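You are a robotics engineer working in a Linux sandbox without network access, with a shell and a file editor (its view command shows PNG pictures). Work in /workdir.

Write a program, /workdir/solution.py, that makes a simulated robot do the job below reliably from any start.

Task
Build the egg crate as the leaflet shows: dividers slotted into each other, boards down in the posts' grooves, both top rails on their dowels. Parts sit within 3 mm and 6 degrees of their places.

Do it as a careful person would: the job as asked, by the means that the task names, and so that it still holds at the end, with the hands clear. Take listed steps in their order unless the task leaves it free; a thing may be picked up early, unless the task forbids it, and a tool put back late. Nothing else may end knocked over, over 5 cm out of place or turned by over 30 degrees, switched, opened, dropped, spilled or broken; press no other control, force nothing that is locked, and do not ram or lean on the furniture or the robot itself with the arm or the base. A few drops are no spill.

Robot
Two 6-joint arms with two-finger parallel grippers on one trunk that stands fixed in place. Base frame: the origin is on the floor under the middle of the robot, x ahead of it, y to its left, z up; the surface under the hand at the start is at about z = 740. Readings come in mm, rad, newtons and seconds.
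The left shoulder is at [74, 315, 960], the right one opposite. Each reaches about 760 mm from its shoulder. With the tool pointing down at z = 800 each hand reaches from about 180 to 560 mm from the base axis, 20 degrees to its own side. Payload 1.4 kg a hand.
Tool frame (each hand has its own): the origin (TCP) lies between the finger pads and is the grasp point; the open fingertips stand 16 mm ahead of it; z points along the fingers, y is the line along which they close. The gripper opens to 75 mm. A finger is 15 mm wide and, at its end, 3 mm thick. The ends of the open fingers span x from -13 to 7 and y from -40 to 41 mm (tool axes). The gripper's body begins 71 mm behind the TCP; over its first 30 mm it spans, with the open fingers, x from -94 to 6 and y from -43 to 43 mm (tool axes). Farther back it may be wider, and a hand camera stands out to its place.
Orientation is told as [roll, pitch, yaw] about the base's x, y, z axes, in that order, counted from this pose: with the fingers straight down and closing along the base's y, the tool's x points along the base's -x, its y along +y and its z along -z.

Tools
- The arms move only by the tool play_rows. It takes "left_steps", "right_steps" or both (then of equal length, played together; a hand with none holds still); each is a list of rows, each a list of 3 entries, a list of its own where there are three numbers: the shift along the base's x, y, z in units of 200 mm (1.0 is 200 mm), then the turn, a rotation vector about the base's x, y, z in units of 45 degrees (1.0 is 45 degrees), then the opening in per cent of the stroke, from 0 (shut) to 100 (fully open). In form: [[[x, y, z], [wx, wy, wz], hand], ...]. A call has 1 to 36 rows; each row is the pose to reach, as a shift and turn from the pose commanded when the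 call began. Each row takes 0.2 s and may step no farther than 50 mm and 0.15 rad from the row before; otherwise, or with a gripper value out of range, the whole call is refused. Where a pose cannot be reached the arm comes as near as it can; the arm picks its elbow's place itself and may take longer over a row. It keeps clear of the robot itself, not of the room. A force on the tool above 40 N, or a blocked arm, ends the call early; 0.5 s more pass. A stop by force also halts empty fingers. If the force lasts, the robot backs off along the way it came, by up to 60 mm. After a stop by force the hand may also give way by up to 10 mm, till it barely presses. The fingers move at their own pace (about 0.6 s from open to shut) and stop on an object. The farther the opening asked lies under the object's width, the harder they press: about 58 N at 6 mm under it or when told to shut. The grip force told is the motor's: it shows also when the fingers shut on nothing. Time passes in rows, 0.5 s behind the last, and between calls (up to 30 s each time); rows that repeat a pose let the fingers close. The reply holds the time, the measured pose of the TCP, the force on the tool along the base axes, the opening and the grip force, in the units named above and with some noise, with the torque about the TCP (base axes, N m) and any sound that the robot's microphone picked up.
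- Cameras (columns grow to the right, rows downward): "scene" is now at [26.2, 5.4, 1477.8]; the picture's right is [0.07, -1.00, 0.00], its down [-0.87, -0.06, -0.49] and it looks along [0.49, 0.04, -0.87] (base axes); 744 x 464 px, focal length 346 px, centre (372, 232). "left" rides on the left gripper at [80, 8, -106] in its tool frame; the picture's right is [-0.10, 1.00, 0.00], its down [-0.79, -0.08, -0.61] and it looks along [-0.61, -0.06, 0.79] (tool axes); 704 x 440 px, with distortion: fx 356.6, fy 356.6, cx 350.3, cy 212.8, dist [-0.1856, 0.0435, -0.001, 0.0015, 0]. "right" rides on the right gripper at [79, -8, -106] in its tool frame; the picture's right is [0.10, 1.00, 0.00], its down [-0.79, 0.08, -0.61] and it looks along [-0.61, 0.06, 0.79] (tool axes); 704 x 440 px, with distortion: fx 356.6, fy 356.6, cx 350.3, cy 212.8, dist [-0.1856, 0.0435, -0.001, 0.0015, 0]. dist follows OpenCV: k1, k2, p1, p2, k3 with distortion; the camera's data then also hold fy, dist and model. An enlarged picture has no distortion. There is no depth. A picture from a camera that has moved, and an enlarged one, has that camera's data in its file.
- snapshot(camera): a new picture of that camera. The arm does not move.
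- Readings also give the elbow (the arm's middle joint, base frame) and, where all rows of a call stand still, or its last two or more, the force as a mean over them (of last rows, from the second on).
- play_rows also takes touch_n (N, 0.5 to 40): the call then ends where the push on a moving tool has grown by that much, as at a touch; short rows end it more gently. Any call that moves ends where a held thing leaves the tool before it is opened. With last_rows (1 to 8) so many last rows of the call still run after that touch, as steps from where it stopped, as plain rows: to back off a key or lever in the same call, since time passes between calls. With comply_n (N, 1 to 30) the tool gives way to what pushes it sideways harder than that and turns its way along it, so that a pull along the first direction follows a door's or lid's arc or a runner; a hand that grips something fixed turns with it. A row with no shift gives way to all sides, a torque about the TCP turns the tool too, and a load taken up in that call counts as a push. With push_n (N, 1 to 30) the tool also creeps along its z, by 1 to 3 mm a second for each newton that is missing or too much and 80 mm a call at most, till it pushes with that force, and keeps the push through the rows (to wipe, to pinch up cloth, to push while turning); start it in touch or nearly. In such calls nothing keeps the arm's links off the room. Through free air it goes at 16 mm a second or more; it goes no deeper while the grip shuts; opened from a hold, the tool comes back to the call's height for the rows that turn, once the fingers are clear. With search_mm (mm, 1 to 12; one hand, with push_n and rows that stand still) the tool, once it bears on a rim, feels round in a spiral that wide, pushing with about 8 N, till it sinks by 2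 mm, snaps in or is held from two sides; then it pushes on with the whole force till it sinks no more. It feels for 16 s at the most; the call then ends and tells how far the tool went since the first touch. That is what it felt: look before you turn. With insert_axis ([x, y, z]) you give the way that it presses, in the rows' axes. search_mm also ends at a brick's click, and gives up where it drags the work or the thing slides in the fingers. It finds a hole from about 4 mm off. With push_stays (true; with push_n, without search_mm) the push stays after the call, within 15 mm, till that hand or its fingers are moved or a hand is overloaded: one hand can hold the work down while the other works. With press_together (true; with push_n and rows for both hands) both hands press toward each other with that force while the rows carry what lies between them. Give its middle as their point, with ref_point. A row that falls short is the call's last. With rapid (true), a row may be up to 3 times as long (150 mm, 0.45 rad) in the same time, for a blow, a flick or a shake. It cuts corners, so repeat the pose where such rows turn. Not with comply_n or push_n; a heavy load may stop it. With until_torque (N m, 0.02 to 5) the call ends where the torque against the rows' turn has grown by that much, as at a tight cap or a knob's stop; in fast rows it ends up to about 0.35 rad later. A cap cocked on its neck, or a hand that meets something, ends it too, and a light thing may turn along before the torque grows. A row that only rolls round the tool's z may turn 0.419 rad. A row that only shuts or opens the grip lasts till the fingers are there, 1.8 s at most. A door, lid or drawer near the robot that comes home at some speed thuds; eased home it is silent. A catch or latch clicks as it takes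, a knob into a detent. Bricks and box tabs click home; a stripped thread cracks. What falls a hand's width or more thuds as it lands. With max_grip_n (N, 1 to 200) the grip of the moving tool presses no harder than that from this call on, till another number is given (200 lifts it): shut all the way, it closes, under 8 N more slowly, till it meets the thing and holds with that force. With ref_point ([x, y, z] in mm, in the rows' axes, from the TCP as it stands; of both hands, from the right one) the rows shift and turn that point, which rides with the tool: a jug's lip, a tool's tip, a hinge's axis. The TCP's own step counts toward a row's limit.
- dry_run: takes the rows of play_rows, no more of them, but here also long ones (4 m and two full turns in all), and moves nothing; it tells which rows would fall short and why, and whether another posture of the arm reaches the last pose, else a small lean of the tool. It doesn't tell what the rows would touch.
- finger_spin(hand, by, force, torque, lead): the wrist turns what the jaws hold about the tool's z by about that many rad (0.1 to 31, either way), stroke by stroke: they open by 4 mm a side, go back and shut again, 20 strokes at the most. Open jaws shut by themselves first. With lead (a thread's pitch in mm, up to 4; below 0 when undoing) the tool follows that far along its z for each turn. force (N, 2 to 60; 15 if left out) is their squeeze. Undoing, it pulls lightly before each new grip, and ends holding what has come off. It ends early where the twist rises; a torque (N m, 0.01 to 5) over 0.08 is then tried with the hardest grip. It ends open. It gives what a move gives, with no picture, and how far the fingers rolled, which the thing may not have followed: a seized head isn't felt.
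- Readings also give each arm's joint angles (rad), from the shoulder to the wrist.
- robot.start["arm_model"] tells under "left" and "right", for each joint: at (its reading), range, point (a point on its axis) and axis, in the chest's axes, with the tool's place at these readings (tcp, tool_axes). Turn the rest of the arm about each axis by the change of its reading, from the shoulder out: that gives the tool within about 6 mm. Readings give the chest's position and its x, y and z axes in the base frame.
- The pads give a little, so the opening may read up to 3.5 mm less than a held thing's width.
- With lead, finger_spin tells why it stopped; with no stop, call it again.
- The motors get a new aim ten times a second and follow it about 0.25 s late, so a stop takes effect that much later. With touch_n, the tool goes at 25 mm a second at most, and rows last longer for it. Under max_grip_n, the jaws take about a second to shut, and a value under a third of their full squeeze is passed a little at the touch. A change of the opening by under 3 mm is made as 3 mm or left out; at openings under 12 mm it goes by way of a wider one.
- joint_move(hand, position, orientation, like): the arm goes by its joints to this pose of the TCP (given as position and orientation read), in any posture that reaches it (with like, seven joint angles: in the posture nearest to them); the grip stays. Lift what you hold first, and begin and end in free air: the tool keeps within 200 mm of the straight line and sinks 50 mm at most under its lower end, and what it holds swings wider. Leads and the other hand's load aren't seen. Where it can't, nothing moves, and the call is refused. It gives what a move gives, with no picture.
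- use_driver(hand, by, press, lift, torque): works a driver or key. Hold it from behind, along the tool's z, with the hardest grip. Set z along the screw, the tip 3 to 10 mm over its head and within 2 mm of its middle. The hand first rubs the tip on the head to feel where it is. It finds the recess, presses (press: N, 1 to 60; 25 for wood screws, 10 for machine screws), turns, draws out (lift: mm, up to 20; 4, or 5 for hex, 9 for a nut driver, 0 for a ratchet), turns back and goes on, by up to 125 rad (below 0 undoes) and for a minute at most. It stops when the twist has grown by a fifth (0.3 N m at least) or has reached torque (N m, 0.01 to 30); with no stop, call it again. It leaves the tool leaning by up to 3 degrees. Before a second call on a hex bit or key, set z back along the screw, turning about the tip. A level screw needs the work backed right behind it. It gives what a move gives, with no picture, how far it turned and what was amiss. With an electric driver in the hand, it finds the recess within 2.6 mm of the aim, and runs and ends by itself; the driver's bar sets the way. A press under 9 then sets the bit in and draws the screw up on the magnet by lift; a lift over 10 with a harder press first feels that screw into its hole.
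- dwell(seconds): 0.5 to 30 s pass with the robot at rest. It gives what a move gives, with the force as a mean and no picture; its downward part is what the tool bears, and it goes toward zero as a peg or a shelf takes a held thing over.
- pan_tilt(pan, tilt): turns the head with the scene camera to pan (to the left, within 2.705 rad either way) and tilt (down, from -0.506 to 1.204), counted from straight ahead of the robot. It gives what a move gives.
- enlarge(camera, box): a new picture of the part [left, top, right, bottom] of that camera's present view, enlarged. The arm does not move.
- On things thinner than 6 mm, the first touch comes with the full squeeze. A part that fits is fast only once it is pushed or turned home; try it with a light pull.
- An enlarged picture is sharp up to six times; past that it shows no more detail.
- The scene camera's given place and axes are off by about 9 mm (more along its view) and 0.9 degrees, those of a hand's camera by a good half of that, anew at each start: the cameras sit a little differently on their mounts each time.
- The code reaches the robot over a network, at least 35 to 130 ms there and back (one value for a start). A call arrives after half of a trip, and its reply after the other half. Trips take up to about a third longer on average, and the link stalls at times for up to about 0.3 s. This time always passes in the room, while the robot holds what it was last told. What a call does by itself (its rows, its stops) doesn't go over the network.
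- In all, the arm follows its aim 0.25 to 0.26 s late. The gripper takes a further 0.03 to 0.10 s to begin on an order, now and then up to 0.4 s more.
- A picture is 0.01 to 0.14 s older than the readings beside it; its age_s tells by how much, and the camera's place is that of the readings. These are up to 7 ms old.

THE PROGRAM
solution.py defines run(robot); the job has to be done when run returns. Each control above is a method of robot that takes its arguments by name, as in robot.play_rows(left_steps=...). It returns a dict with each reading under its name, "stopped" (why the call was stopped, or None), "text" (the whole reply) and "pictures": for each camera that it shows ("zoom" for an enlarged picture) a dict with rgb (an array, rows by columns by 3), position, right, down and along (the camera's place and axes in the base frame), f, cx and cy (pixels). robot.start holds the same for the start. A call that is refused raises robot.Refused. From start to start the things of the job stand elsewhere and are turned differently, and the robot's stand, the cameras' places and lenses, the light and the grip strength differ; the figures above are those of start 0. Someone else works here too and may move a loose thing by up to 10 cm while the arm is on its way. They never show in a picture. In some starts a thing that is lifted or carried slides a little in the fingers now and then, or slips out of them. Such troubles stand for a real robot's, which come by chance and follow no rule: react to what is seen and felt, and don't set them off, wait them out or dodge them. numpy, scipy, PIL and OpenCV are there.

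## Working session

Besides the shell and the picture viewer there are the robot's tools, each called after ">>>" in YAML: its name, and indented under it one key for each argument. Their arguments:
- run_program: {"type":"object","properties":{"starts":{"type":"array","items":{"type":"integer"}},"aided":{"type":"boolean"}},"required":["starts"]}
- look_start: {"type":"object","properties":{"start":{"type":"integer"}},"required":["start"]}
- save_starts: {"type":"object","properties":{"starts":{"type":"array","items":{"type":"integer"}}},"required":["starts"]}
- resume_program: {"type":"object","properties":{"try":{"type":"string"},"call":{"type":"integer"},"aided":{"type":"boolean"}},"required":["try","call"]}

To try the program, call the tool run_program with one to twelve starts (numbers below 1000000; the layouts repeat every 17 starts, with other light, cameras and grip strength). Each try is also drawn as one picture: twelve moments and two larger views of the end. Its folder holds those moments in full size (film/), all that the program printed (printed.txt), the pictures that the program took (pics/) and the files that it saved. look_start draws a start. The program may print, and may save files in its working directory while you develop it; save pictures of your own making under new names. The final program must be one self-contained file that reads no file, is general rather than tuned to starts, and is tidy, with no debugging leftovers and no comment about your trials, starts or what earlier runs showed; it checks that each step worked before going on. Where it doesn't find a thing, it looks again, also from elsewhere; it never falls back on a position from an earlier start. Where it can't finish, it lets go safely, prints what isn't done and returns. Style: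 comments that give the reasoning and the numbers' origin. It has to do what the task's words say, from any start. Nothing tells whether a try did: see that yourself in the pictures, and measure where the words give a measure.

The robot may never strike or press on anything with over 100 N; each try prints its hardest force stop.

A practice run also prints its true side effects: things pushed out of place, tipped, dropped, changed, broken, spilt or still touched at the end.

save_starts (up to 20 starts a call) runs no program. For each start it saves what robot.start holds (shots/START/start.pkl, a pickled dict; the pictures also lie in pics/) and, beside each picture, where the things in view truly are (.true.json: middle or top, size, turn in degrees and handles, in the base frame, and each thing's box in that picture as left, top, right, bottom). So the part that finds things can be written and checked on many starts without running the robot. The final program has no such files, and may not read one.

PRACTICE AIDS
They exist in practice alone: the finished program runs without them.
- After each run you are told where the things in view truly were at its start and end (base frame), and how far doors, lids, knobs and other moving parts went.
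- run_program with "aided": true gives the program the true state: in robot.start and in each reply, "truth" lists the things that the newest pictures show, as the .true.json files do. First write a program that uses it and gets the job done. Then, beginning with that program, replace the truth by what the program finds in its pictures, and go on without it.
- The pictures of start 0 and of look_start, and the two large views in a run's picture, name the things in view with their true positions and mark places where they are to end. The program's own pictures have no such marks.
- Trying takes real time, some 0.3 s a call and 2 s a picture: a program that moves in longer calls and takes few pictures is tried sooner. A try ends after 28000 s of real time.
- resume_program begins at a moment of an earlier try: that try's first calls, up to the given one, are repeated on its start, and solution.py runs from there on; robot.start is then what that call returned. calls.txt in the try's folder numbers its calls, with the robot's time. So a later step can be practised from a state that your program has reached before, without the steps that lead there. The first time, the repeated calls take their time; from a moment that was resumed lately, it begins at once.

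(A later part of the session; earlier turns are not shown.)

View /workdir/dev/a.png

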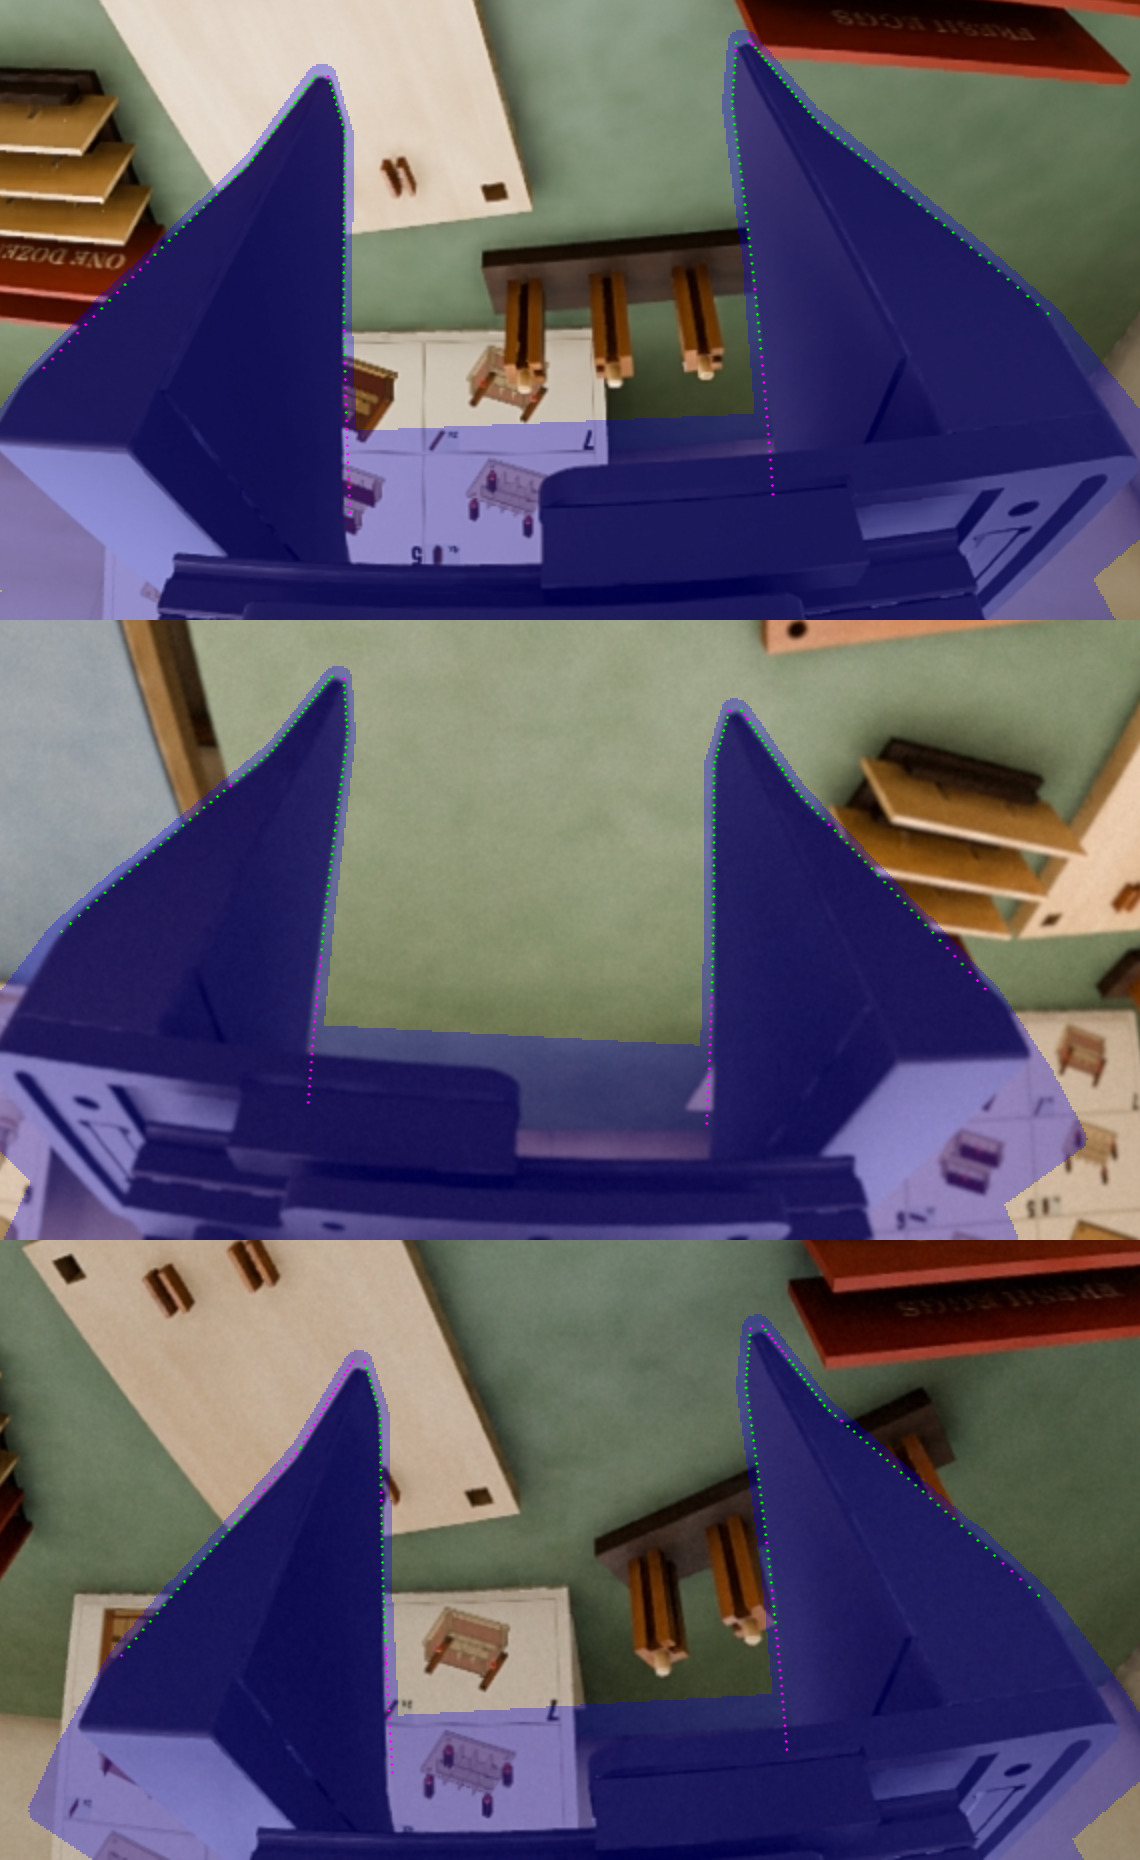

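```bash
cd /workdir && ls -la . src dev && wc -l src/*.py
```

```text
.:
total 84
drwxr-xr-x  9 agent agent  4096 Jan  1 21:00 .
drwxr-xr-x 22 root  root   4096 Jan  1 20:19 ..
drwxr-xr-x  2 agent agent  4096 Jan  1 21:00 __pycache__
drwxr-xr-x  2 agent agent  4096 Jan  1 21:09 dev
drwxr-xr-x  2 agent agent  4096 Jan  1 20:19 pics
drwxr-xr-x 25 agent agent  4096 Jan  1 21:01 runs
drwxr-xr-x 19 agent agent  4096 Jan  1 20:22 shots
-rw-r--r--  1 agent agent 42970 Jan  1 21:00 solution.py
drwxr-xr-x  2 agent agent  4096 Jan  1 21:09 src
drwxr-xr-x  3 agent agent  4096 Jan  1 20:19 start0

dev:
total 50456
drwxr-xr-x 2 agent agent     4096 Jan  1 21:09 .
drwxr-xr-x 9 agent agent     4096 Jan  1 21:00 ..
-rw-r--r-- 1 agent agent  2034777 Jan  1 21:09 a.png
-rw-r--r-- 1 agent agent  1658297 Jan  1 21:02 b.png
-rw-r--r-- 1 agent agent     1692 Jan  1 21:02 base.py
-rwxr-xr-x 1 agent agent      287 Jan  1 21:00 build.sh
-rw-r--r-- 1 agent agent      672 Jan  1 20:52 crop.py
-rw-r--r-- 1 agent agent     1619 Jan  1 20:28 e1.py
-rw-r--r-- 1 agent agent     1223 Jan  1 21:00 e10.py
-rw-r--r-- 1 agent agent     1560 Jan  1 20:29 e2.py
-rw-r--r-- 1 agent agent     1510 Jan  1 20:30 e3.py
-rw-r--r-- 1 agent agent     1475 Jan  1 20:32 e4.py
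-rw-r--r-- 1 agent agent     2057 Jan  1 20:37 e5.py
-rw-r--r-- 1 agent agent     1661 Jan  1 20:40 e6.py
-rw-r--r-- 1 agent agent     1554 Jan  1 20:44 e7.py
-rw-r--r-- 1 agent agent     1793 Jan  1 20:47 e8.py
-rw-r--r-- 1 agent agent     1432 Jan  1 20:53 e9.py
-rw-r--r-- 1 agent agent    48189 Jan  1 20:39 fit4.pkl
-rw-r--r-- 1 agent agent 40183548 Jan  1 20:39 groups.pkl
-rw-r--r-- 1 agent agent     1669 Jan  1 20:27 kin0.py
-rw-r--r-- 1 agent agent   146783 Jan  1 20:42 kin_data.pkl
-rw-r--r-- 1 agent agent    41755 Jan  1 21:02 layouts.pkl
-rw-r--r-- 1 agent agent  2710737 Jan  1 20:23 m0.png
-rw-r--r-- 1 agent agent  2575872 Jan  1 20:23 m1.png
-rw-r--r-- 1 agent agent  2111635 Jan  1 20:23 m2.png
-rw-r--r-- 1 agent agent      478 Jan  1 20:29 mont.py
-rw-r--r-- 1 agent agent      882 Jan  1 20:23 montage.py
-rw-r--r-- 1 agent agent     3696 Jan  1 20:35 shapes0.py
-rw-r--r-- 1 agent agent      402 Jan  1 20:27 t1.py
-rw-r--r-- 1 agent agent      670 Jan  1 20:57 t10.py
-rw-r--r-- 1 agent agent     1606 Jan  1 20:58 t11.py
-rw-r--r-- 1 agent agent     1197 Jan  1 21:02 t12.py
-rw-r--r-- 1 agent agent     1752 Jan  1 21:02 t13.py
-rw-r--r-- 1 agent agent     1432 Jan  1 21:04 t14.py
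-rw-r--r-- 1 agent agent     1295 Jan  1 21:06 t15.py
-rw-r--r-- 1 agent agent      646 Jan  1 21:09 t16.py
-rw-r--r-- 1 agent agent     1454 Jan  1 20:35 t2.py
-rw-r--r-- 1 agent agent     2157 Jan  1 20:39 t3.py
-rw-r--r-- 1 agent agent     3125 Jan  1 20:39 t4.py
-rw-r--r-- 1 agent agent     1012 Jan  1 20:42 t5.py
-rw-r--r-- 1 agent agent     1728 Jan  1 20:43 t6.py
-rw-r--r-- 1 agent agent     1089 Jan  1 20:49 t7.py
-rw-r--r-- 1 agent agent      920 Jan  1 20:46 t8.py
-rw-r--r-- 1 agent agent     1343 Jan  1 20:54 t9.py

src:
total 80
drwxr-xr-x 2 agent agent  4096 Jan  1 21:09 .
drwxr-xr-x 9 agent agent  4096 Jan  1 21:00 ..
-rw-r--r-- 1 agent agent  5344 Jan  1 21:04 10_geometry.py
-rw-r--r-- 1 agent agent  6288 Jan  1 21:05 20_parts.py
-rw-r--r-- 1 agent agent 14628 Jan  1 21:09 30_vision.py
-rw-r--r-- 1 agent agent  7657 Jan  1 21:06 35_finding.py
-rw-r--r-- 1 agent agent  7437 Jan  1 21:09 40_kinematics.py
-rw-r--r-- 1 agent agent 10878 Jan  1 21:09 45_arm.py
-rw-r--r-- 1 agent agent  9298 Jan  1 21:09 50_bench.py
  164 src/10_geometry.py
  130 src/20_parts.py
  285 src/30_vision.py
  138 src/35_finding.py
  151 src/40_kinematics.py
  199 src/45_arm.py
  171 src/50_bench.py
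 1238 total
```

```bash
cd /workdir && cat src/10_geometry.py src/20_parts.py
```

```text
import cv2
import numpy as np
from scipy.linalg import block_diag
from scipy.spatial.transform import Rotation

# ----------------------------------------------------------------------------
# Poses: 4 x 4 matrices, millimetres and radians
# ----------------------------------------------------------------------------
DEG = np.pi / 180
EX, EY, EZ = np.eye(3)


def unit(v):
    v = np.asarray(v, float)
    return v / np.maximum(np.linalg.norm(v, axis=-1, keepdims=True), 1e-12)


def rot(vector):
    return cv2.Rodrigues(np.asarray(vector, float))[0]


def rotvec(R):
    return Rotation.from_matrix(R).as_rotvec()


def pose(p=(0, 0, 0), R=None):
    T = np.eye(4)
    T[:3, 3] = p
    if R is not None:
        T[:3, :3] = R
    return T


def flat(x, y, z, yaw=0.0):
    return pose((x, y, z), rot((0, 0, yaw)))


def yaw_of(T):
    return np.arctan2(T[1, 0], T[0, 0])


def wrap(angle, period=2 * np.pi):
    return (angle + period / 2) % period - period / 2


def inv(T):
    return pose(-T[:3, :3].T @ T[:3, 3], T[:3, :3].T)


def apply(T, points):
    return np.asarray(points, float) @ T[:3, :3].T + T[:3, 3]


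def shifted(T, by):
    return pose(T[:3, 3] + by, T[:3, :3])


def nudge(T, twist):
    """T moved by (shift, turn), both in its own axes."""
    return T @ pose(twist[:3], rot(twist[3:]))


def twist_between(A, B):
    """The nudge that takes A to B."""
    D = inv(A) @ B
    return np.r_[D[:3, 3], rotvec(D[:3, :3])]


def blend(A, B, share):
    return nudge(A, share * twist_between(A, B))


def spread(shift, turn_deg):
    """Six figures of a pose, from mm along and degrees about its three axes."""
    return np.r_[np.ones(3) * shift, np.ones(3) * np.asarray(turn_deg) * DEG]


def doubt(shift, turn_deg, about=np.eye(4)):
    """The covariance of a pose, from its standard deviations in a frame that rides on it."""
    p, R = about[:3, 3], about[:3, :3]
    carry = np.block([[R, np.cross(p, R.T).T], [np.zeros((3, 3)), R]])
    return carry @ np.diag(spread(shift, turn_deg) ** 2) @ carry.T


def sliding(shift, turn_deg):
    """The covariance of a thing that can only slide and turn on the table."""
    return doubt((shift, shift, 0.01), (0.001, 0.001, turn_deg))


# ----------------------------------------------------------------------------
# Shapes: edges for the cameras, boxes for hiding and for collisions
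# ----------------------------------------------------------------------------
class Shape:
    """Each edge is (start, end, normal of one face, normal of the other, round)."""

    def __init__(self):
        self.edges, self.boxes = [], np.zeros((0, 2, 3))
        self._samples = None

    def solid(self, lo, hi):
        self.boxes = np.concatenate([self.boxes, [[np.minimum(lo, hi), np.maximum(lo, hi)]]])
        return self

    def prism(self, outline, axis, lo, hi, hole=False, smooth=False, rims=(0, 1), sides=True):
        """An outline (in the two other axes, in their order) drawn out along an axis."""
        pts = np.insert(np.asarray(outline, float), axis, 0, axis=1)
        up, nxt = np.eye(3)[axis], np.roll(pts, -1, axis=0)
        sense = np.sign(np.cross(pts, nxt).sum(0) @ up) * (-1 if hole else 1)
        normals = unit(np.cross(nxt - pts, up)) * sense
        for a, b, n, before in zip(pts, nxt, normals, np.roll(normals, 1, axis=0)):
            for end in rims:
                lift = up * (lo, hi)[end]
                self.edges.append((a + lift, b + lift, n, up * (2 * end - 1), False))
            if sides:
                self.edges.append((a + up * lo, a + up * hi, n, before, smooth))
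        return self

    def block(self, lo, hi, **options):
        outline = [(lo[0], lo[1]), (hi[0], lo[1]), (hi[0], hi[1]), (lo[0], hi[1])]
        return self.prism(outline, 2, lo[2], hi[2], **options).solid(lo, hi)

    @property
    def samples(self):
        """Points about 1.5 mm apart: place, direction, two normals, round, rank on the edge."""
        if self._samples is None:
            rows = []
            for a, b, n1, n2, smooth in self.edges:
                length = np.linalg.norm(b - a)
                count = max(1, int(length / 1.5))
                for i in range(count):
                    place = a + (b - a) * (i + 0.5) / count
                    rows.append(np.r_[place, (b - a) / length, n1, n2, smooth, i - count // 2])
            self._samples = np.array(rows).reshape(-1, 14)
        return self._samples


def circle(x, y, radius, corners=16):
    angle = np.arange(corners) * 2 * np.pi / corners
    return np.c_[x + radius * np.cos(angle), y + radius * np.sin(angle)]


def square(x, y, half):
    return np.array([(-1, -1), (1, -1), (1, 1), (-1, 1)]) * half + (x, y)


class Frame:
    """A pose, in the room or on a parent frame, and the shape that rides on it."""

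    def __init__(self, local, shape=None, parent=None, name=""):
        self.local, self.shape, self.parent, self.name = local, shape, parent, name

    @property
    def world(self):
        return self.local if self.parent is None else self.parent.world @ self.local

    def rides_on(self, other):
        return self is other or (self.parent is not None and self.parent.rides_on(other))

    def attach(self, parent):
        world = self.world
        self.parent = parent
        self.local = world if parent is None else inv(parent.world) @ world


# ----------------------------------------------------------------------------
# The kit. All sizes were measured in enlarged pictures; the order and the places are the leaflet's.
# Boards, dividers and rails have their origin in the middle of the lower edge, x along, z up.
# ----------------------------------------------------------------------------
TABLE = 740.0
FLOOR_TOP = TABLE + 18
POST_X, POST_Y, POST_HEIGHT, TENON, DOWEL = 105.0, 79.0, 70.0, 14.0, 13.0
CLIP_X, CLIP_Y, CLIP_HEIGHT = 78.0, 26.0, 10.0
SLOT_X, SLOT_DEPTH, DIVIDER_HEIGHT, BOARD_HEIGHT = 52.0, 26.0, 50.0, 68.0
SIGNS = [(1, 1), (-1, 1), (-1, -1), (1, -1)]


def floor_shape():
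    """Origin in the middle of the top face; four sockets and four pairs of chamfered clips."""
    shape = Shape().block((-125, -99, -18), (125, 99, 0), rims=(1,))
    cheek = np.array([(2.4, 0), (7, 0), (7, CLIP_HEIGHT), (3.9, CLIP_HEIGHT), (2.4, 7)])
    for a, b in SIGNS:
        shape.prism(square(a * POST_X, b * POST_Y, 7.4), 2, -15, 0, hole=True, rims=(1,), sides=False)
        x, y = a * CLIP_X, b * CLIP_Y
        for c in (-1, 1):
            shape.prism(cheek * (c, 1) + (y, 0), 0, x - 12, x + 12)
            shape.solid((x - 12, y + c * 2.4, 0), (x + 12, y + c * 7, 7))
            shape.solid((x - 12, y + c * 3.9, 0), (x + 12, y + c * 7, CLIP_HEIGHT))
    return shape


def divider_shape(half, slots, open_up):
    """The slots are 4.8 wide, with mouths chamfered by 1.5 over 3.5."""
    def level(below_mouth):
        return DIVIDER_HEIGHT - below_mouth if open_up else below_mouth

    notch = [(-3.9, 0), (-2.4, 3.5), (-2.4, SLOT_DEPTH), (2.4, SLOT_DEPTH), (2.4, 3.5), (3.9, 0)]
    outline = [(half, DIVIDER_HEIGHT), (-half, DIVIDER_HEIGHT), (-half, 0)]
    outline += [(x + dx, depth) for x in slots for dx, depth in notch] + [(half, 0)]
    shape = Shape().prism([(x, level(depth)) for x, depth in outline], 1, -2, 2)
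    shape.solid((-half, -2, level(DIVIDER_HEIGHT)), (half, 2, level(SLOT_DEPTH)))
    teeth = [-half] + [x + dx for x in slots for dx in (-2.4, 2.4)] + [half]
    for a, b in zip(teeth[::2], teeth[1::2]):
        shape.solid((a, -2, 0), (b, 2, DIVIDER_HEIGHT))
    return shape


def post_shape():
    """Origin in the middle of the shoulder; the grooves, 6 deep, are in the +x and +y faces."""
    def section(g):
        return [(-12, -12), (12, -12), (12, -g), (6, -g), (6, g), (12, g),
                (12, 12), (g, 12), (g, 6), (-g, 6), (-g, 12), (-12, 12)]

    top = POST_HEIGHT
    shape = Shape().prism(section(3.4), 2, 0, top - 3, rims=(0,))
    shape.prism(section(4.6), 2, 0, top, rims=(1,), sides=False)
    for lo, hi in [((-12, -12), (6, 6)), ((-12, -12), (12, -3.4)), ((-12, -12), (-3.4, 12)), ((3.4, 3.4), (12, 12))]:
        shape.solid((*lo, 0), (*hi, top))
    shape.prism(circle(0, 0, 4.5, 24), 2, top, top + DOWEL - 1.4, smooth=True, rims=())
    shape.prism(circle(0, 0, 3.1), 2, top, top + DOWEL, rims=(1,), sides=False)
    shape.solid((-3.6, -3.6, top), (3.6, 3.6, top + DOWEL - 1))
    shape.prism(square(0, 0, 7), 2, 3 - TENON, 0, rims=())
    return shape.solid((-7, -7, -TENON), (7, 7, 0))


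def rail_shape():
    shape = Shape().block((-94, -12, 0), (94, 12, 14))
    for y in (-POST_Y, POST_Y):
        shape.prism(circle(y, 0, 4.9), 2, 0, 14, hole=True, sides=False)
    return shape


class Kind:
    """A kind of part: its shape, its colour, its main box and its places on the floor."""

    def __init__(self, name, shape, colour, length, thickness, height, places):
        self.name, self.shape, self.colour, self.places = name, shape, colour, places
        self.half, self.thickness, self.height = length / 2, thickness, height
        self.stock = []


def board_shape(length):
    return Shape().block((-length / 2, -3, 0), (length / 2, 3, BOARD_HEIGHT))


QUARTER = np.pi / 2
FLOOR = Kind("floor", floor_shape(), "pale", 250, 198, 0, [])
LONG = Kind("long divider", divider_shape(100, (-SLOT_X, 0, SLOT_X), True), "wood", 200, 4, DIVIDER_HEIGHT,
            [flat(0, y, 0) for y in (-CLIP_Y, CLIP_Y)])
CROSS = Kind("cross divider", divider_shape(74, (-CLIP_Y, CLIP_Y), False), "wood", 148, 4, DIVIDER_HEIGHT,
             [flat(x, 0, 0, QUARTER) for x in (0, -SLOT_X, SLOT_X)])
# Each post turns its grooves towards its two neighbours.
POST = Kind("post", post_shape(), "brown", 24, 24, POST_HEIGHT,
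            [flat(a * POST_X, b * POST_Y, 0, (i + 2) * QUARTER) for i, (a, b) in enumerate(SIGNS)])
SIDE = Kind("side board", board_shape(197), "red", 197, 6, BOARD_HEIGHT, [flat(0, y, 0) for y in (-POST_Y, POST_Y)])
END = Kind("end board", board_shape(145), "red", 145, 6, BOARD_HEIGHT,
           [flat(x, 0, 0, QUARTER) for x in (-POST_X, POST_X)])
RAIL = Kind("top rail", rail_shape(), "orange", 188, 24, 14,
            [flat(x, 0, POST_HEIGHT, QUARTER) for x in (-POST_X, POST_X)])
LEAFLET = [LONG, CROSS, POST, SIDE, END, RAIL]


class Thing(Frame):
    """A part or a rack. A part rides on its rack, on the hand that holds it or on the floor."""

    def __init__(self, kind, local, parent=None):
        super().__init__(local, kind.shape, parent, kind.name)
        self.kind, self.place = kind, None
        self.doubt = sliding(1, 0.5)


class Rack:
    """A kind of rack: its shape and what stands in it, as (kind, pose in the rack)."""

    def __init__(self, name, shape, stock):
        self.name, self.shape, self.stock, self.colour = name, shape, stock, None


def stand(name, kinds):
    """A plate of 8 with a pair of ribs every 38, which leaves a board 0.7 of play a side."""
    half = 19 * len(kinds)
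    shape, stock = Shape().block((-60, -half, 0), (60, half, 8), rims=(1,)), []
    for i, kind in enumerate(kinds):
        y, gap = 38 * i + 19 - half, kind.thickness / 2 + 0.7
        for side in (-1, 1):
            near, far = sorted((y + side * gap, y + side * (gap + 8)))
            shape.block((-50, near, 8), (50, far, 22), rims=(1,))
        stock.append((kind, flat(0, y, 8)))
    return Rack(name, shape, stock)


RACKS = [stand("short stand", [LONG, LONG, SIDE, SIDE]),
         stand("long stand", [CROSS, CROSS, CROSS, END, END]),
         Rack("post block", Shape().block((-115, -28, 0), (115, 28, 16), rims=(1,)),
              [(POST, flat(58 * i - 87, 0, 16, -QUARTER * (1 + i % 2))) for i in range(4)])]
```

```bash
cd /workdir && cat src/30_vision.py src/35_finding.py
```

```text
# ----------------------------------------------------------------------------
# Vision: the edges of the known shapes are fitted to the edges in the pictures
# ----------------------------------------------------------------------------
def given_pose(picture):
    axes = np.c_[picture["right"], picture["down"], picture["along"]]
    return pose(picture["position"], Rotation.from_matrix(axes).as_matrix())


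class View:
    """One picture, with the frame of its camera (x right, y down, z along)."""

    def __init__(self, picture, camera):
        self.camera = camera
        self.rgb = np.asarray(picture["rgb"])
        self.size = np.array(self.rgb.shape[1::-1])
        self.f = np.array([picture["f"], picture.get("fy", picture["f"])], float)
        # The given centre counts from the picture's corner, an index from the first pixel's middle.
        self.centre = np.array([picture["cx"], picture["cy"]], float) - 0.5
        self.dist = np.asarray(picture.get("dist", np.zeros(5)), float)
        # The root evens out the contrast of edges in shade and in full light.
        self.tone = cv2.GaussianBlur(np.sqrt(self.rgb.astype(np.float32) + 8) * 16, (0, 0), 0.7)
        self.blind = None

    def pixels(self, local):
        """Pixels of points in the camera's axes."""
        x, y = np.moveaxis(local[..., :2] / np.maximum(local[..., 2:], 1.0), -1, 0)
        if self.dist.any():
            k1, k2, p1, p2, k3 = self.dist
            r2 = x * x + y * y
            gain = 1 + r2 * (k1 + r2 * (k2 + r2 * k3))
            gain = np.where(r2 < 3, gain, 1.0)  # the lens formula only holds inside the picture
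            x, y = (x * gain + 2 * p1 * x * y + p2 * (r2 + 2 * x * x),
                    y * gain + p1 * (r2 + 2 * y * y) + 2 * p2 * x * y)
        return np.stack([x, y], -1) * self.f + self.centre

    def project(self, points):
        return self.pixels(apply(inv(self.camera.world), points))

    def rays(self, pixels):
        """Directions, in the camera's axes, of pixels."""
        K = np.array([[self.f[0], 0, self.centre[0]], [0, self.f[1], self.centre[1]], [0, 0, 1]])
        xy = cv2.undistortPointsIter(np.asarray(pixels, float).reshape(-1, 1, 2), K, self.dist, None, None,
                                     (cv2.TERM_CRITERIA_COUNT, 30, 0))[:, 0]
        return np.c_[xy, np.ones(len(xy))]

    def on_level(self, pixels, z):
        """Where the rays of pixels meet the level z."""
        T = self.camera.world
        rays = self.rays(pixels) @ T[:3, :3].T
        return T[:3, 3] + rays * ((z - T[2, 3]) / rays[:, 2:])

    def inside(self, uv, margin=4):
        ok = ((uv > margin) & (uv < self.size - 1 - margin)).all(-1)
        if self.blind is not None:
            u, v = np.moveaxis(np.clip(uv.round(), 0, self.size - 1).astype(int), -1, 0)
            ok &= self.blind[v, u] == 0
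        return ok

    def faces(self, points):
        """Whether the box round some points reaches into the picture."""
        local = apply(inv(self.camera.world), points)
        uv = self.pixels(local[local[:, 2] > 20])
        return len(uv) > 0 and (uv.max(0) > 0).all() and (uv.min(0) < self.size).all()

    def read(self, image, uv):
        """The image at pixels of any array shape, interpolated."""
        points = uv.reshape(-1, 2).astype(np.float32)
        padded = np.resize(points, (len(points) // 1024 + 1, 1024, 2))  # remap takes 32767 a side at most
        out = cv2.remap(image, padded, None, cv2.INTER_LINEAR, borderMode=cv2.BORDER_REPLICATE)
        return out.reshape(-1, *image.shape[2:])[:len(points)].reshape(*uv.shape[:-1], *image.shape[2:])


def hidden(eye, points, bodies, inset=0.25):
    """Which points lie behind a box of a body. The inset keeps a box from hiding its own edges."""
    out = np.zeros(len(points), bool)
    for body in bodies:
        back = inv(body.world)
        start = apply(back, eye).astype(np.float32)
        rays = (apply(back, points) - start).astype(np.float32)
        scale = (1 / np.where(np.abs(rays) < 1e-6, 1e-6, rays)).T
        boxes = body.shape.boxes + np.array([[inset], [-inset]])

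        def crosses(box, columns):
            t = (box - start).astype(np.float32)[:, :, None] * columns
            enter, leave = np.minimum(*t).max(0), np.maximum(*t).min(0)
            return (enter < leave) & (enter < 1) & (leave > 0)

        near = np.flatnonzero(crosses(np.array([boxes[:, 0].min(0), boxes[:, 1].max(0)]), scale) & ~out)
        if len(near):
            for box in boxes:
                out[near] |= crosses(box, scale[:, near])
    return out


class Marks:
    """The points on the bodies' edges that a view should show, about pitch pixels apart."""

    def __init__(self, view, bodies, screens, pitch=6.0):
        self.view, self.bodies = view, bodies
        eye = view.camera.world[:3, 3]
        owner, rows = [], []
        for i, body in enumerate(bodies):
            s = body.shape.samples
            sight = apply(inv(body.world), eye) - s[:, :3]
            span = np.linalg.norm(sight, axis=1)
            faces1, faces2 = ((sight * s[:, k:k + 3]).sum(1) > 0 for k in (6, 9))
            ok = np.where(s[:, 12] > 0, faces1 != faces2, faces1 | faces2)
            across = np.linalg.norm(np.cross(sight, s[:, 3:6]), axis=1) / span
            every = pitch * span / (1.5 * view.f[0] * np.maximum(across, 0.05))
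            ok &= s[:, 13] % 2 ** np.clip(np.log2(every).round(), 0, 6) == 0
            rows.append(s[ok])
            owner.append(np.full(ok.sum(), i))
        rows, self.owner = np.concatenate(rows), np.concatenate(owner)
        self.place, self.along = rows[:, :3], rows[:, 3:6]
        self.update()
        self.keep(view.inside(self.uv) & (self.local[:, 2] > 20))
        self.keep(~hidden(eye, self.points, screens))

    def keep(self, which):
        for name in ("owner", "place", "along", "points", "local", "uv", "normal"):
            setattr(self, name, getattr(self, name)[which])

    def update(self):
        poses = np.array([b.world for b in self.bodies])[self.owner]
        self.points = np.einsum("nij,nj->ni", poses[:, :3, :3], self.place) + poses[:, :3, 3]
        back = inv(self.view.camera.world)
        self.local = apply(back, self.points)
        self.uv = self.view.pixels(self.local)
        ahead = self.local + 0.1 * np.einsum("nij,nj->ni", poses[:, :3, :3], self.along) @ back[:3, :3].T
        self.normal = unit(self.view.pixels(ahead) - self.uv)[:, ::-1] * (1, -1)

    def slopes(self, frames):
        """Pixels across its edge that each mark moves for a nudge of each frame."""
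        push = np.stack([((self.view.pixels(self.local + 0.01 * e) - self.uv) * self.normal).sum(1)
                         for e in np.eye(3)], 1) * 100
        out = np.zeros((len(push), len(frames), 6))
        for i, frame in enumerate(frames):
            sign = self.moved_by(frame)
            some = np.flatnonzero(sign)
            to_frame = inv(frame.world) @ self.view.camera.world
            turned = push[some] @ to_frame[:3, :3].T * sign[some, None]
            out[some, i] = np.c_[turned, np.cross(apply(to_frame, self.local[some]), turned)]
        return out.reshape(len(push), -1)

    def moved_by(self, frame):
        """1 where the frame carries the mark, -1 where it carries the camera, 0 for both or neither."""
        return np.array([b.rides_on(frame) for b in self.bodies], int)[self.owner] - self.view.camera.rides_on(frame)

    def profiles(self, reach):
        """Edge strength along each mark's normal, at whole pixels from -reach to reach."""
        steps = np.arange(-reach - 1, reach + 2.0)
        tangent = self.normal[:, ::-1] * (1, -1)
        line = self.uv[:, None] + steps[:, None] * self.normal[:, None]
        lines = [self.view.read(self.view.tone, line + k * tangent[:, None]) for k in (-2, 0, 2)]
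        colour = sum(lines) / 3
        across = np.linalg.norm(colour[:, 2:] - colour[:, :-2], axis=2) / 2
        along = np.linalg.norm(lines[2] - lines[0], axis=2)[:, 1:-1] / 4
        # An edge that runs another way than the model's is not the one looked for.
        return np.maximum(across - 1.5 * np.maximum(along - 1, 0), 0) * self.view.inside(line[:, 1:-1], 1)

    def search(self, reach):
        """Finds the edges within reach: their offsets and how sure each is (0 to 1)."""
        strength = self.profiles(reach + 2)
        left, middle, right = strength[:, 1:-3], strength[:, 2:-2], strength[:, 3:-1]
        peak = (middle > left) & (middle >= right) & (middle > FAINT)
        # A sharp step stands out against its flanks, a soft shadow does not.
        crisp = middle - 0.5 * np.minimum(strength[:, :-4], strength[:, 4:])
        # Sharpening draws a faint echo beside each strong edge.
        peak &= middle > 0.25 * cv2.dilate(strength, np.ones((1, 9)))[:, 2:-2]
        self.offsets = np.arange(-reach, reach + 1) + 0.5 * (right - left) / np.maximum(2 * middle - left - right, 1e-6)
        self.sure = peak * np.clip(crisp / CLEAR, 0, 1)
        self.origin, self.searched = self.uv.copy(), self.normal.copy()

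    def residuals(self, width):
        """Offset to the likeliest edge of each mark, and its weight."""
        moved = ((self.uv - self.origin) * self.searched).sum(1)
        offsets = self.offsets - moved[:, None]
        weight = self.sure / (1 + (offsets / width) ** 2) ** 2
        best = weight.argmax(1)[:, None]
        return np.take_along_axis(offsets, best, 1)[:, 0], np.take_along_axis(weight, best, 1)[:, 0]


FAINT, CLEAR = 2.0, 7.0  # edge strengths, tone per pixel: just above the grain, and beyond doubt


def fit(views, bodies, screens, free, widths=(4, 2, 1), means=None):
    """Nudges the free frames ({frame: covariance}) till the bodies' edges lie on the pictures'.

    Each frame is drawn towards its mean, or where it starts. Returns the marks of each view and
    each frame's new covariance."""
    means = {frame: (means or {}).get(frame, frame.local) for frame in free}
    stiffness = block_diag(*[np.linalg.inv(C + 1e-12 * np.eye(6)) for C in free.values()])
    for width in widths:
        marks = [Marks(view, bodies, screens) for view in views]
        marks = [m for m in marks if len(m.uv)]
        for m in marks:
            m.search(int(3 * width + 1))
        for _ in range(4):
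            H = stiffness.copy()
            b = stiffness @ np.concatenate([twist_between(f.local, means[f]) for f in free])
            for m in marks:
                offset, weight = m.residuals(width)
                # Neighbouring marks err alike, so each counts as good to a whole width only.
                J = m.slopes(list(free)) * np.sqrt(weight)[:, None] / width
                H += J.T @ J
                b += J.T @ (offset * np.sqrt(weight) / width)
            for frame, step in zip(free, np.linalg.solve(H, b).reshape(-1, 6)):
                frame.local = nudge(frame.local, step)
            for m in marks:
                m.update()
    C = np.linalg.inv(H)
    return marks, {frame: C[6 * i:6 * i + 6, 6 * i:6 * i + 6] for i, frame in enumerate(free)}


def support(marks, body=None):
    """How many marks there are (of one body and what rides on it), and the share of them on an edge."""
    hits = [np.zeros(0)]
    for m in marks:
        mine = np.array([body is None or b.rides_on(body) for b in m.bodies])[m.owner]
        hits.append((m.residuals(1.0)[1] > 0.15)[mine])
    hits = np.concatenate(hits)
    return len(hits), hits.mean() if len(hits) else 0.0


def edge_distances(view):
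    """For each of 8 directions, the distance of every pixel to an edge that runs that way."""
    if not hasattr(view, "distances"):
        gx, gy = (cv2.Sobel(view.tone, cv2.CV_32F, *order) / 8 for order in ((1, 0), (0, 1)))
        xx, yy, xy = (gx * gx).sum(2), (gy * gy).sum(2), (gx * gy).sum(2)
        angle = 0.5 * np.arctan2(2 * xy, xx - yy)
        strength = np.sqrt(xx + yy) * 10
        dx, dy = ((strength * f(angle)).astype(np.int16) for f in (np.cos, np.sin))
        edges = cv2.Canny(dx, dy, 7 * CLEAR, 12 * CLEAR, L2gradient=True) > 0
        if view.blind is not None:
            edges &= view.blind == 0
        view.distances = np.stack([
            cv2.distanceTransform((~(edges & (np.abs(wrap(angle - k * np.pi / 8, np.pi)) < 0.3))).astype(np.uint8),
                                  cv2.DIST_L2, 3) for k in range(8)])
    return view.distances


def hunt(views, bodies, screens, frame, covariance, rng, tries=1500):
    """Moves a frame that may be many pixels off to where most of its edges meet the pictures' edges.

    Draws poses from the covariance, then ever closer round the best ones."""
    sets = []
    for view in views:
        m = Marks(view, bodies, screens, pitch=10)
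        m.keep(m.moved_by(frame) != 0)
        m.keep(rng.permutation(len(m.uv))[:300])
        if len(m.uv):
            way = np.round(np.arctan2(m.normal[:, 1], m.normal[:, 0]) * 8 / np.pi).astype(int) % 8
            sets.append((view, apply(inv(frame.world), m.points), way, inv(view.camera.world) @ frame.world))
    if not sets:
        return
    root = np.linalg.cholesky(covariance + 1e-12 * np.eye(6))

    def shown(view, points, to_camera, draws):
        twists = draws @ root.T
        R, t = Rotation.from_rotvec(twists[:, 3:]).as_matrix(), twists[:, None, :3]
        moved = (points - t) @ R if view.camera.rides_on(frame) else points @ R.transpose(0, 2, 1) + t
        return view.pixels(apply(to_camera, moved).astype(np.float32))

    # How many pixels one standard deviation makes sets the first blur.
    probe = np.r_[np.zeros((1, 6)), np.eye(6)]
    sway = max(np.sqrt(((uv[1:] - uv[0]) ** 2).sum((0, 2)).mean())
               for uv in (shown(v, p, T, probe) for v, p, _, T in sets))
    if sway < 2:
        return
    draws = np.r_[np.zeros((1, 6)), rng.normal(size=(tries, 6)) * 1.2]
    step = 0.35
    for _ in range(5):
        blur, score = max(1.5, 0.45 * step * sway), 0
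        for view, points, way, to_camera in sets:
            uv = shown(view, points, to_camera, draws)
            u, v = np.moveaxis(np.clip(uv.round(), 0, view.size - 1).astype(int), -1, 0)
            near = 1 / (1 + (edge_distances(view)[way, v, u] / blur) ** 2)
            score = score + np.where(view.inside(uv, 0), near, 0.25).sum(1)
        score = score / sum(len(s[1]) for s in sets) - 0.004 * (draws ** 2).sum(1)
        best = draws[np.argsort(-score)[:max(4, int(step * 90))]]
        draws = np.r_[best, best[rng.integers(len(best), size=tries // 2)] + step * rng.normal(size=(tries // 2, 6))]
        step *= 0.5
    frame.local = nudge(frame.local, root @ best[0])


# ----------------------------------------------------------------------------
# Finding things anywhere on the table: colour proposes, edges decide
# ----------------------------------------------------------------------------
# Mean and spread of log(red/green), log(blue/green) and log(green), each less the table's own
# figure, which takes out the light and the camera's cast.
COLOURS = {"table": ((0.0, 0.0, -0.1), (0.05, 0.12, 0.45)),
           "pale": ((0.22, 0.08, 0.45), (0.05, 0.08, 0.17)),
           "wood": ((0.31, -0.12, 0.2), (0.09, 0.22, 0.35)),
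           "orange": ((0.48, -0.12, 0.03), (0.1, 0.2, 0.22)),
           "brown": ((0.8, -0.95, -0.95), (0.18, 0.38, 0.5)),
           "red": ((1.2, -0.2, -1.0), (0.36, 0.32, 0.6)),
           "dark": ((0.35, 0.05, -1.6), (0.25, 0.3, 0.6))}
CELL = 5.0
GRID_X, GRID_Y = np.arange(60, 900, CELL), np.arange(-800, 800, CELL)  # all that the arms can reach


def grid_points(z):
    x, y = np.meshgrid(GRID_X, GRID_Y, indexing="ij")
    return np.stack([x, y, np.full_like(x, z)], -1)


def on_grid(chart, points):
    i = np.clip(((points[..., 0] - GRID_X[0]) / CELL).round().astype(int), 0, len(GRID_X) - 1)
    j = np.clip(((points[..., 1] - GRID_Y[0]) / CELL).round().astype(int), 0, len(GRID_Y) - 1)
    return chart[i, j]


class Survey:
    """The colours in a wide picture, laid out on level grids."""

    def __init__(self, view):
        self.view, self.levels = view, {}
        log = np.log(cv2.GaussianBlur(view.rgb.astype(np.float32), (0, 0), 0.7) + 6)
        tint = np.dstack([log[..., 0] - log[..., 1], log[..., 2] - log[..., 1], log[..., 1]])
        # The green table is the least red thing ahead of the robot, and most of what is there.
        ahead = grid_points(TABLE)[(GRID_X > 300) & (GRID_X < 700)][:, np.abs(GRID_Y) < 480].reshape(-1, 3)
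        sample = view.read(tint, view.project(ahead))
        greenness = -2 * sample[:, 0] - sample[:, 1]
        tint -= np.median(sample[greenness > np.quantile(greenness, 0.6)], 0)
        odds = {name: (1 + (((tint - mean) / sd) ** 2).sum(2) / 8) ** -5 / np.prod(sd) ** 0.5
                for name, (mean, sd) in COLOURS.items()}
        total = sum(odds.values()) + 0.02
        share = {name: (value / total).astype(np.float32) for name, value in odds.items()}
        # Pale, wood and orange shade into each other with the light, and any colour beats the table's.
        alike = {"pale": share["wood"], "wood": share["pale"], "orange": share["wood"] + share["brown"]}
        self.shares = {name: 0.75 * (share[name] + 0.5 * alike.get(name, 0)) + 0.25 * (1 - share["table"])
                       for name in COLOURS}
        self.shares["table"] = share["table"]
        green = (self.level("table", TABLE) > 0.5).astype(np.uint8)
        self.green = cv2.morphologyEx(green, cv2.MORPH_OPEN, np.ones((3, 3)))
        _, labels, stats, _ = cv2.connectedComponentsWithStats(self.green)
        main = labels == 1 + stats[1:, cv2.CC_STAT_AREA].argmax()
        self.top = cv2.fillConvexPoly(np.zeros_like(green), cv2.convexHull(cv2.findNonZero(main.astype(np.uint8))), 1)

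    def level(self, colour, z):
        if (colour, z) not in self.levels:
            uv = self.view.project(grid_points(z))
            self.levels[colour, z] = self.view.read(self.shares[colour], uv) * self.view.inside(uv, 0)
        return self.levels[colour, z]

    def open_table(self, things):
        """How far each cell is from the table's edge and from anything that isn't part of the kit."""
        points = grid_points(TABLE + 0.5).reshape(-1, 3)
        covered = hidden(self.view.camera.world[:3, 3], points, things, inset=-12).reshape(self.green.shape)
        free = cv2.morphologyEx(self.green | covered, cv2.MORPH_CLOSE, np.ones((7, 7))) & self.top
        return cv2.distanceTransform(free, cv2.DIST_L2, 3) * CELL

    def proposals(self, thing, family, known, count):
        """Poses, slid and turned from the thing's own, at which the family's colours fit best."""
        base = flat(*thing.world[:2, 3], 0)
        taken = {}
        probes = []
        for part in family:
            if part.kind.colour:
                for (x, y, z), weight in colour_probes(part.kind, inv(base) @ part.world):
                    z = 4 * round(z / 4)
                    if z not in taken:
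                        points = grid_points(z).reshape(-1, 3)
                        taken[z] = hidden(self.view.camera.world[:3, 3], points, known).reshape(self.green.shape)
                    chart = np.where(taken[z], np.float32(0.25), self.level(part.kind.colour, z))
                    probes.append((x, y, weight * np.pad(chart, 40)))
        yaws = np.arange(0, 360, 5) * DEG
        scores = np.zeros((len(yaws), *self.green.shape), np.float32)
        for score, yaw in zip(scores, yaws):
            for x, y, chart in probes:
                i = 40 + round((x * np.cos(yaw) - y * np.sin(yaw)) / CELL)
                j = 40 + round((x * np.sin(yaw) + y * np.cos(yaw)) / CELL)
                score += chart[i:i + len(GRID_X), j:j + len(GRID_Y)]
        scores *= self.top
        found = []
        for _ in range(count):
            k, i, j = np.unravel_index(scores.argmax(), scores.shape)
            found.append((flat(GRID_X[i], GRID_Y[j], 0, yaws[k]) @ inv(base) @ thing.world, scores[k, i, j]))
            same = np.abs(wrap(yaws - yaws[k], np.pi)) < 17 * DEG
            scores[same, max(i - 4, 0):i + 5, max(j - 4, 0):j + 5] = 0
        return found


def colour_probes(kind, T):
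    """Points that show a part's colour (weights that sum to 1) and points just beside it that don't."""
    size = np.array([2 * kind.half, kind.thickness, kind.height or 8])
    middle = np.array([0, 0, kind.height / 2])
    up = np.abs(T[2, :3]).argmax()
    steps = [((np.arange(n) + 0.5) / n - 0.5) * extent for extent in size for n in [int(np.clip(extent / 22, 1, 7))]]
    # Only the upper part of an upright board shows behind its neighbour.
    depths = [7, 22, 37] if kind is POST and up == 2 else [min(7, size[up] / 2)]
    steps[up] = np.sign(T[2, up]) * (size[up] / 2 - np.array(depths))
    inner = np.stack(np.meshgrid(*steps), -1).reshape(-1, 3)
    outer = []
    for axis in range(3):
        if axis != up and size[axis] > 20:
            for side in (-1, 1):
                beside = list(steps)
                beside[axis] = [side * (size[axis] / 2 + 12)]
                outer.append(np.stack(np.meshgrid(*beside), -1).reshape(-1, 3))
    return ([(p, 1 / len(inner)) for p in apply(T, inner + middle)]
            + [(p, -0.8 / len(outer) / len(edge)) for edge in outer for p in apply(T, edge + middle)])


def merit(marks, thing):
    """The number of a thing's marks that lie on an edge, less a share of those that don't."""
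    count, share = support(marks, thing)
    return count * (share - 0.4)


def search(survey, thing, family, known, rng, count=4):
    """Puts a thing, with its family, where it fits the pictures best. Tells the share of its edges seen there."""
    results = []
    for proposal, score in survey.proposals(thing, family, known, count):
        if results and score < 0.6 * results[0][3]:
            break
        thing.local = proposal
        loose = doubt((7, 7, 0.01), (0.001, 0.001, 3.5), about=pose(R=proposal[:3, :3].T))
        hunt([survey.view], family, known + family, thing, loose, rng, tries=600)
        marks, _ = fit([survey.view], family, known + family, {thing: loose}, widths=(2, 1))
        results.append((merit(marks, thing), support(marks, thing)[1], thing.local, score))
    _, share, thing.local, _ = max(results, key=lambda result: result[0])
    return share
```

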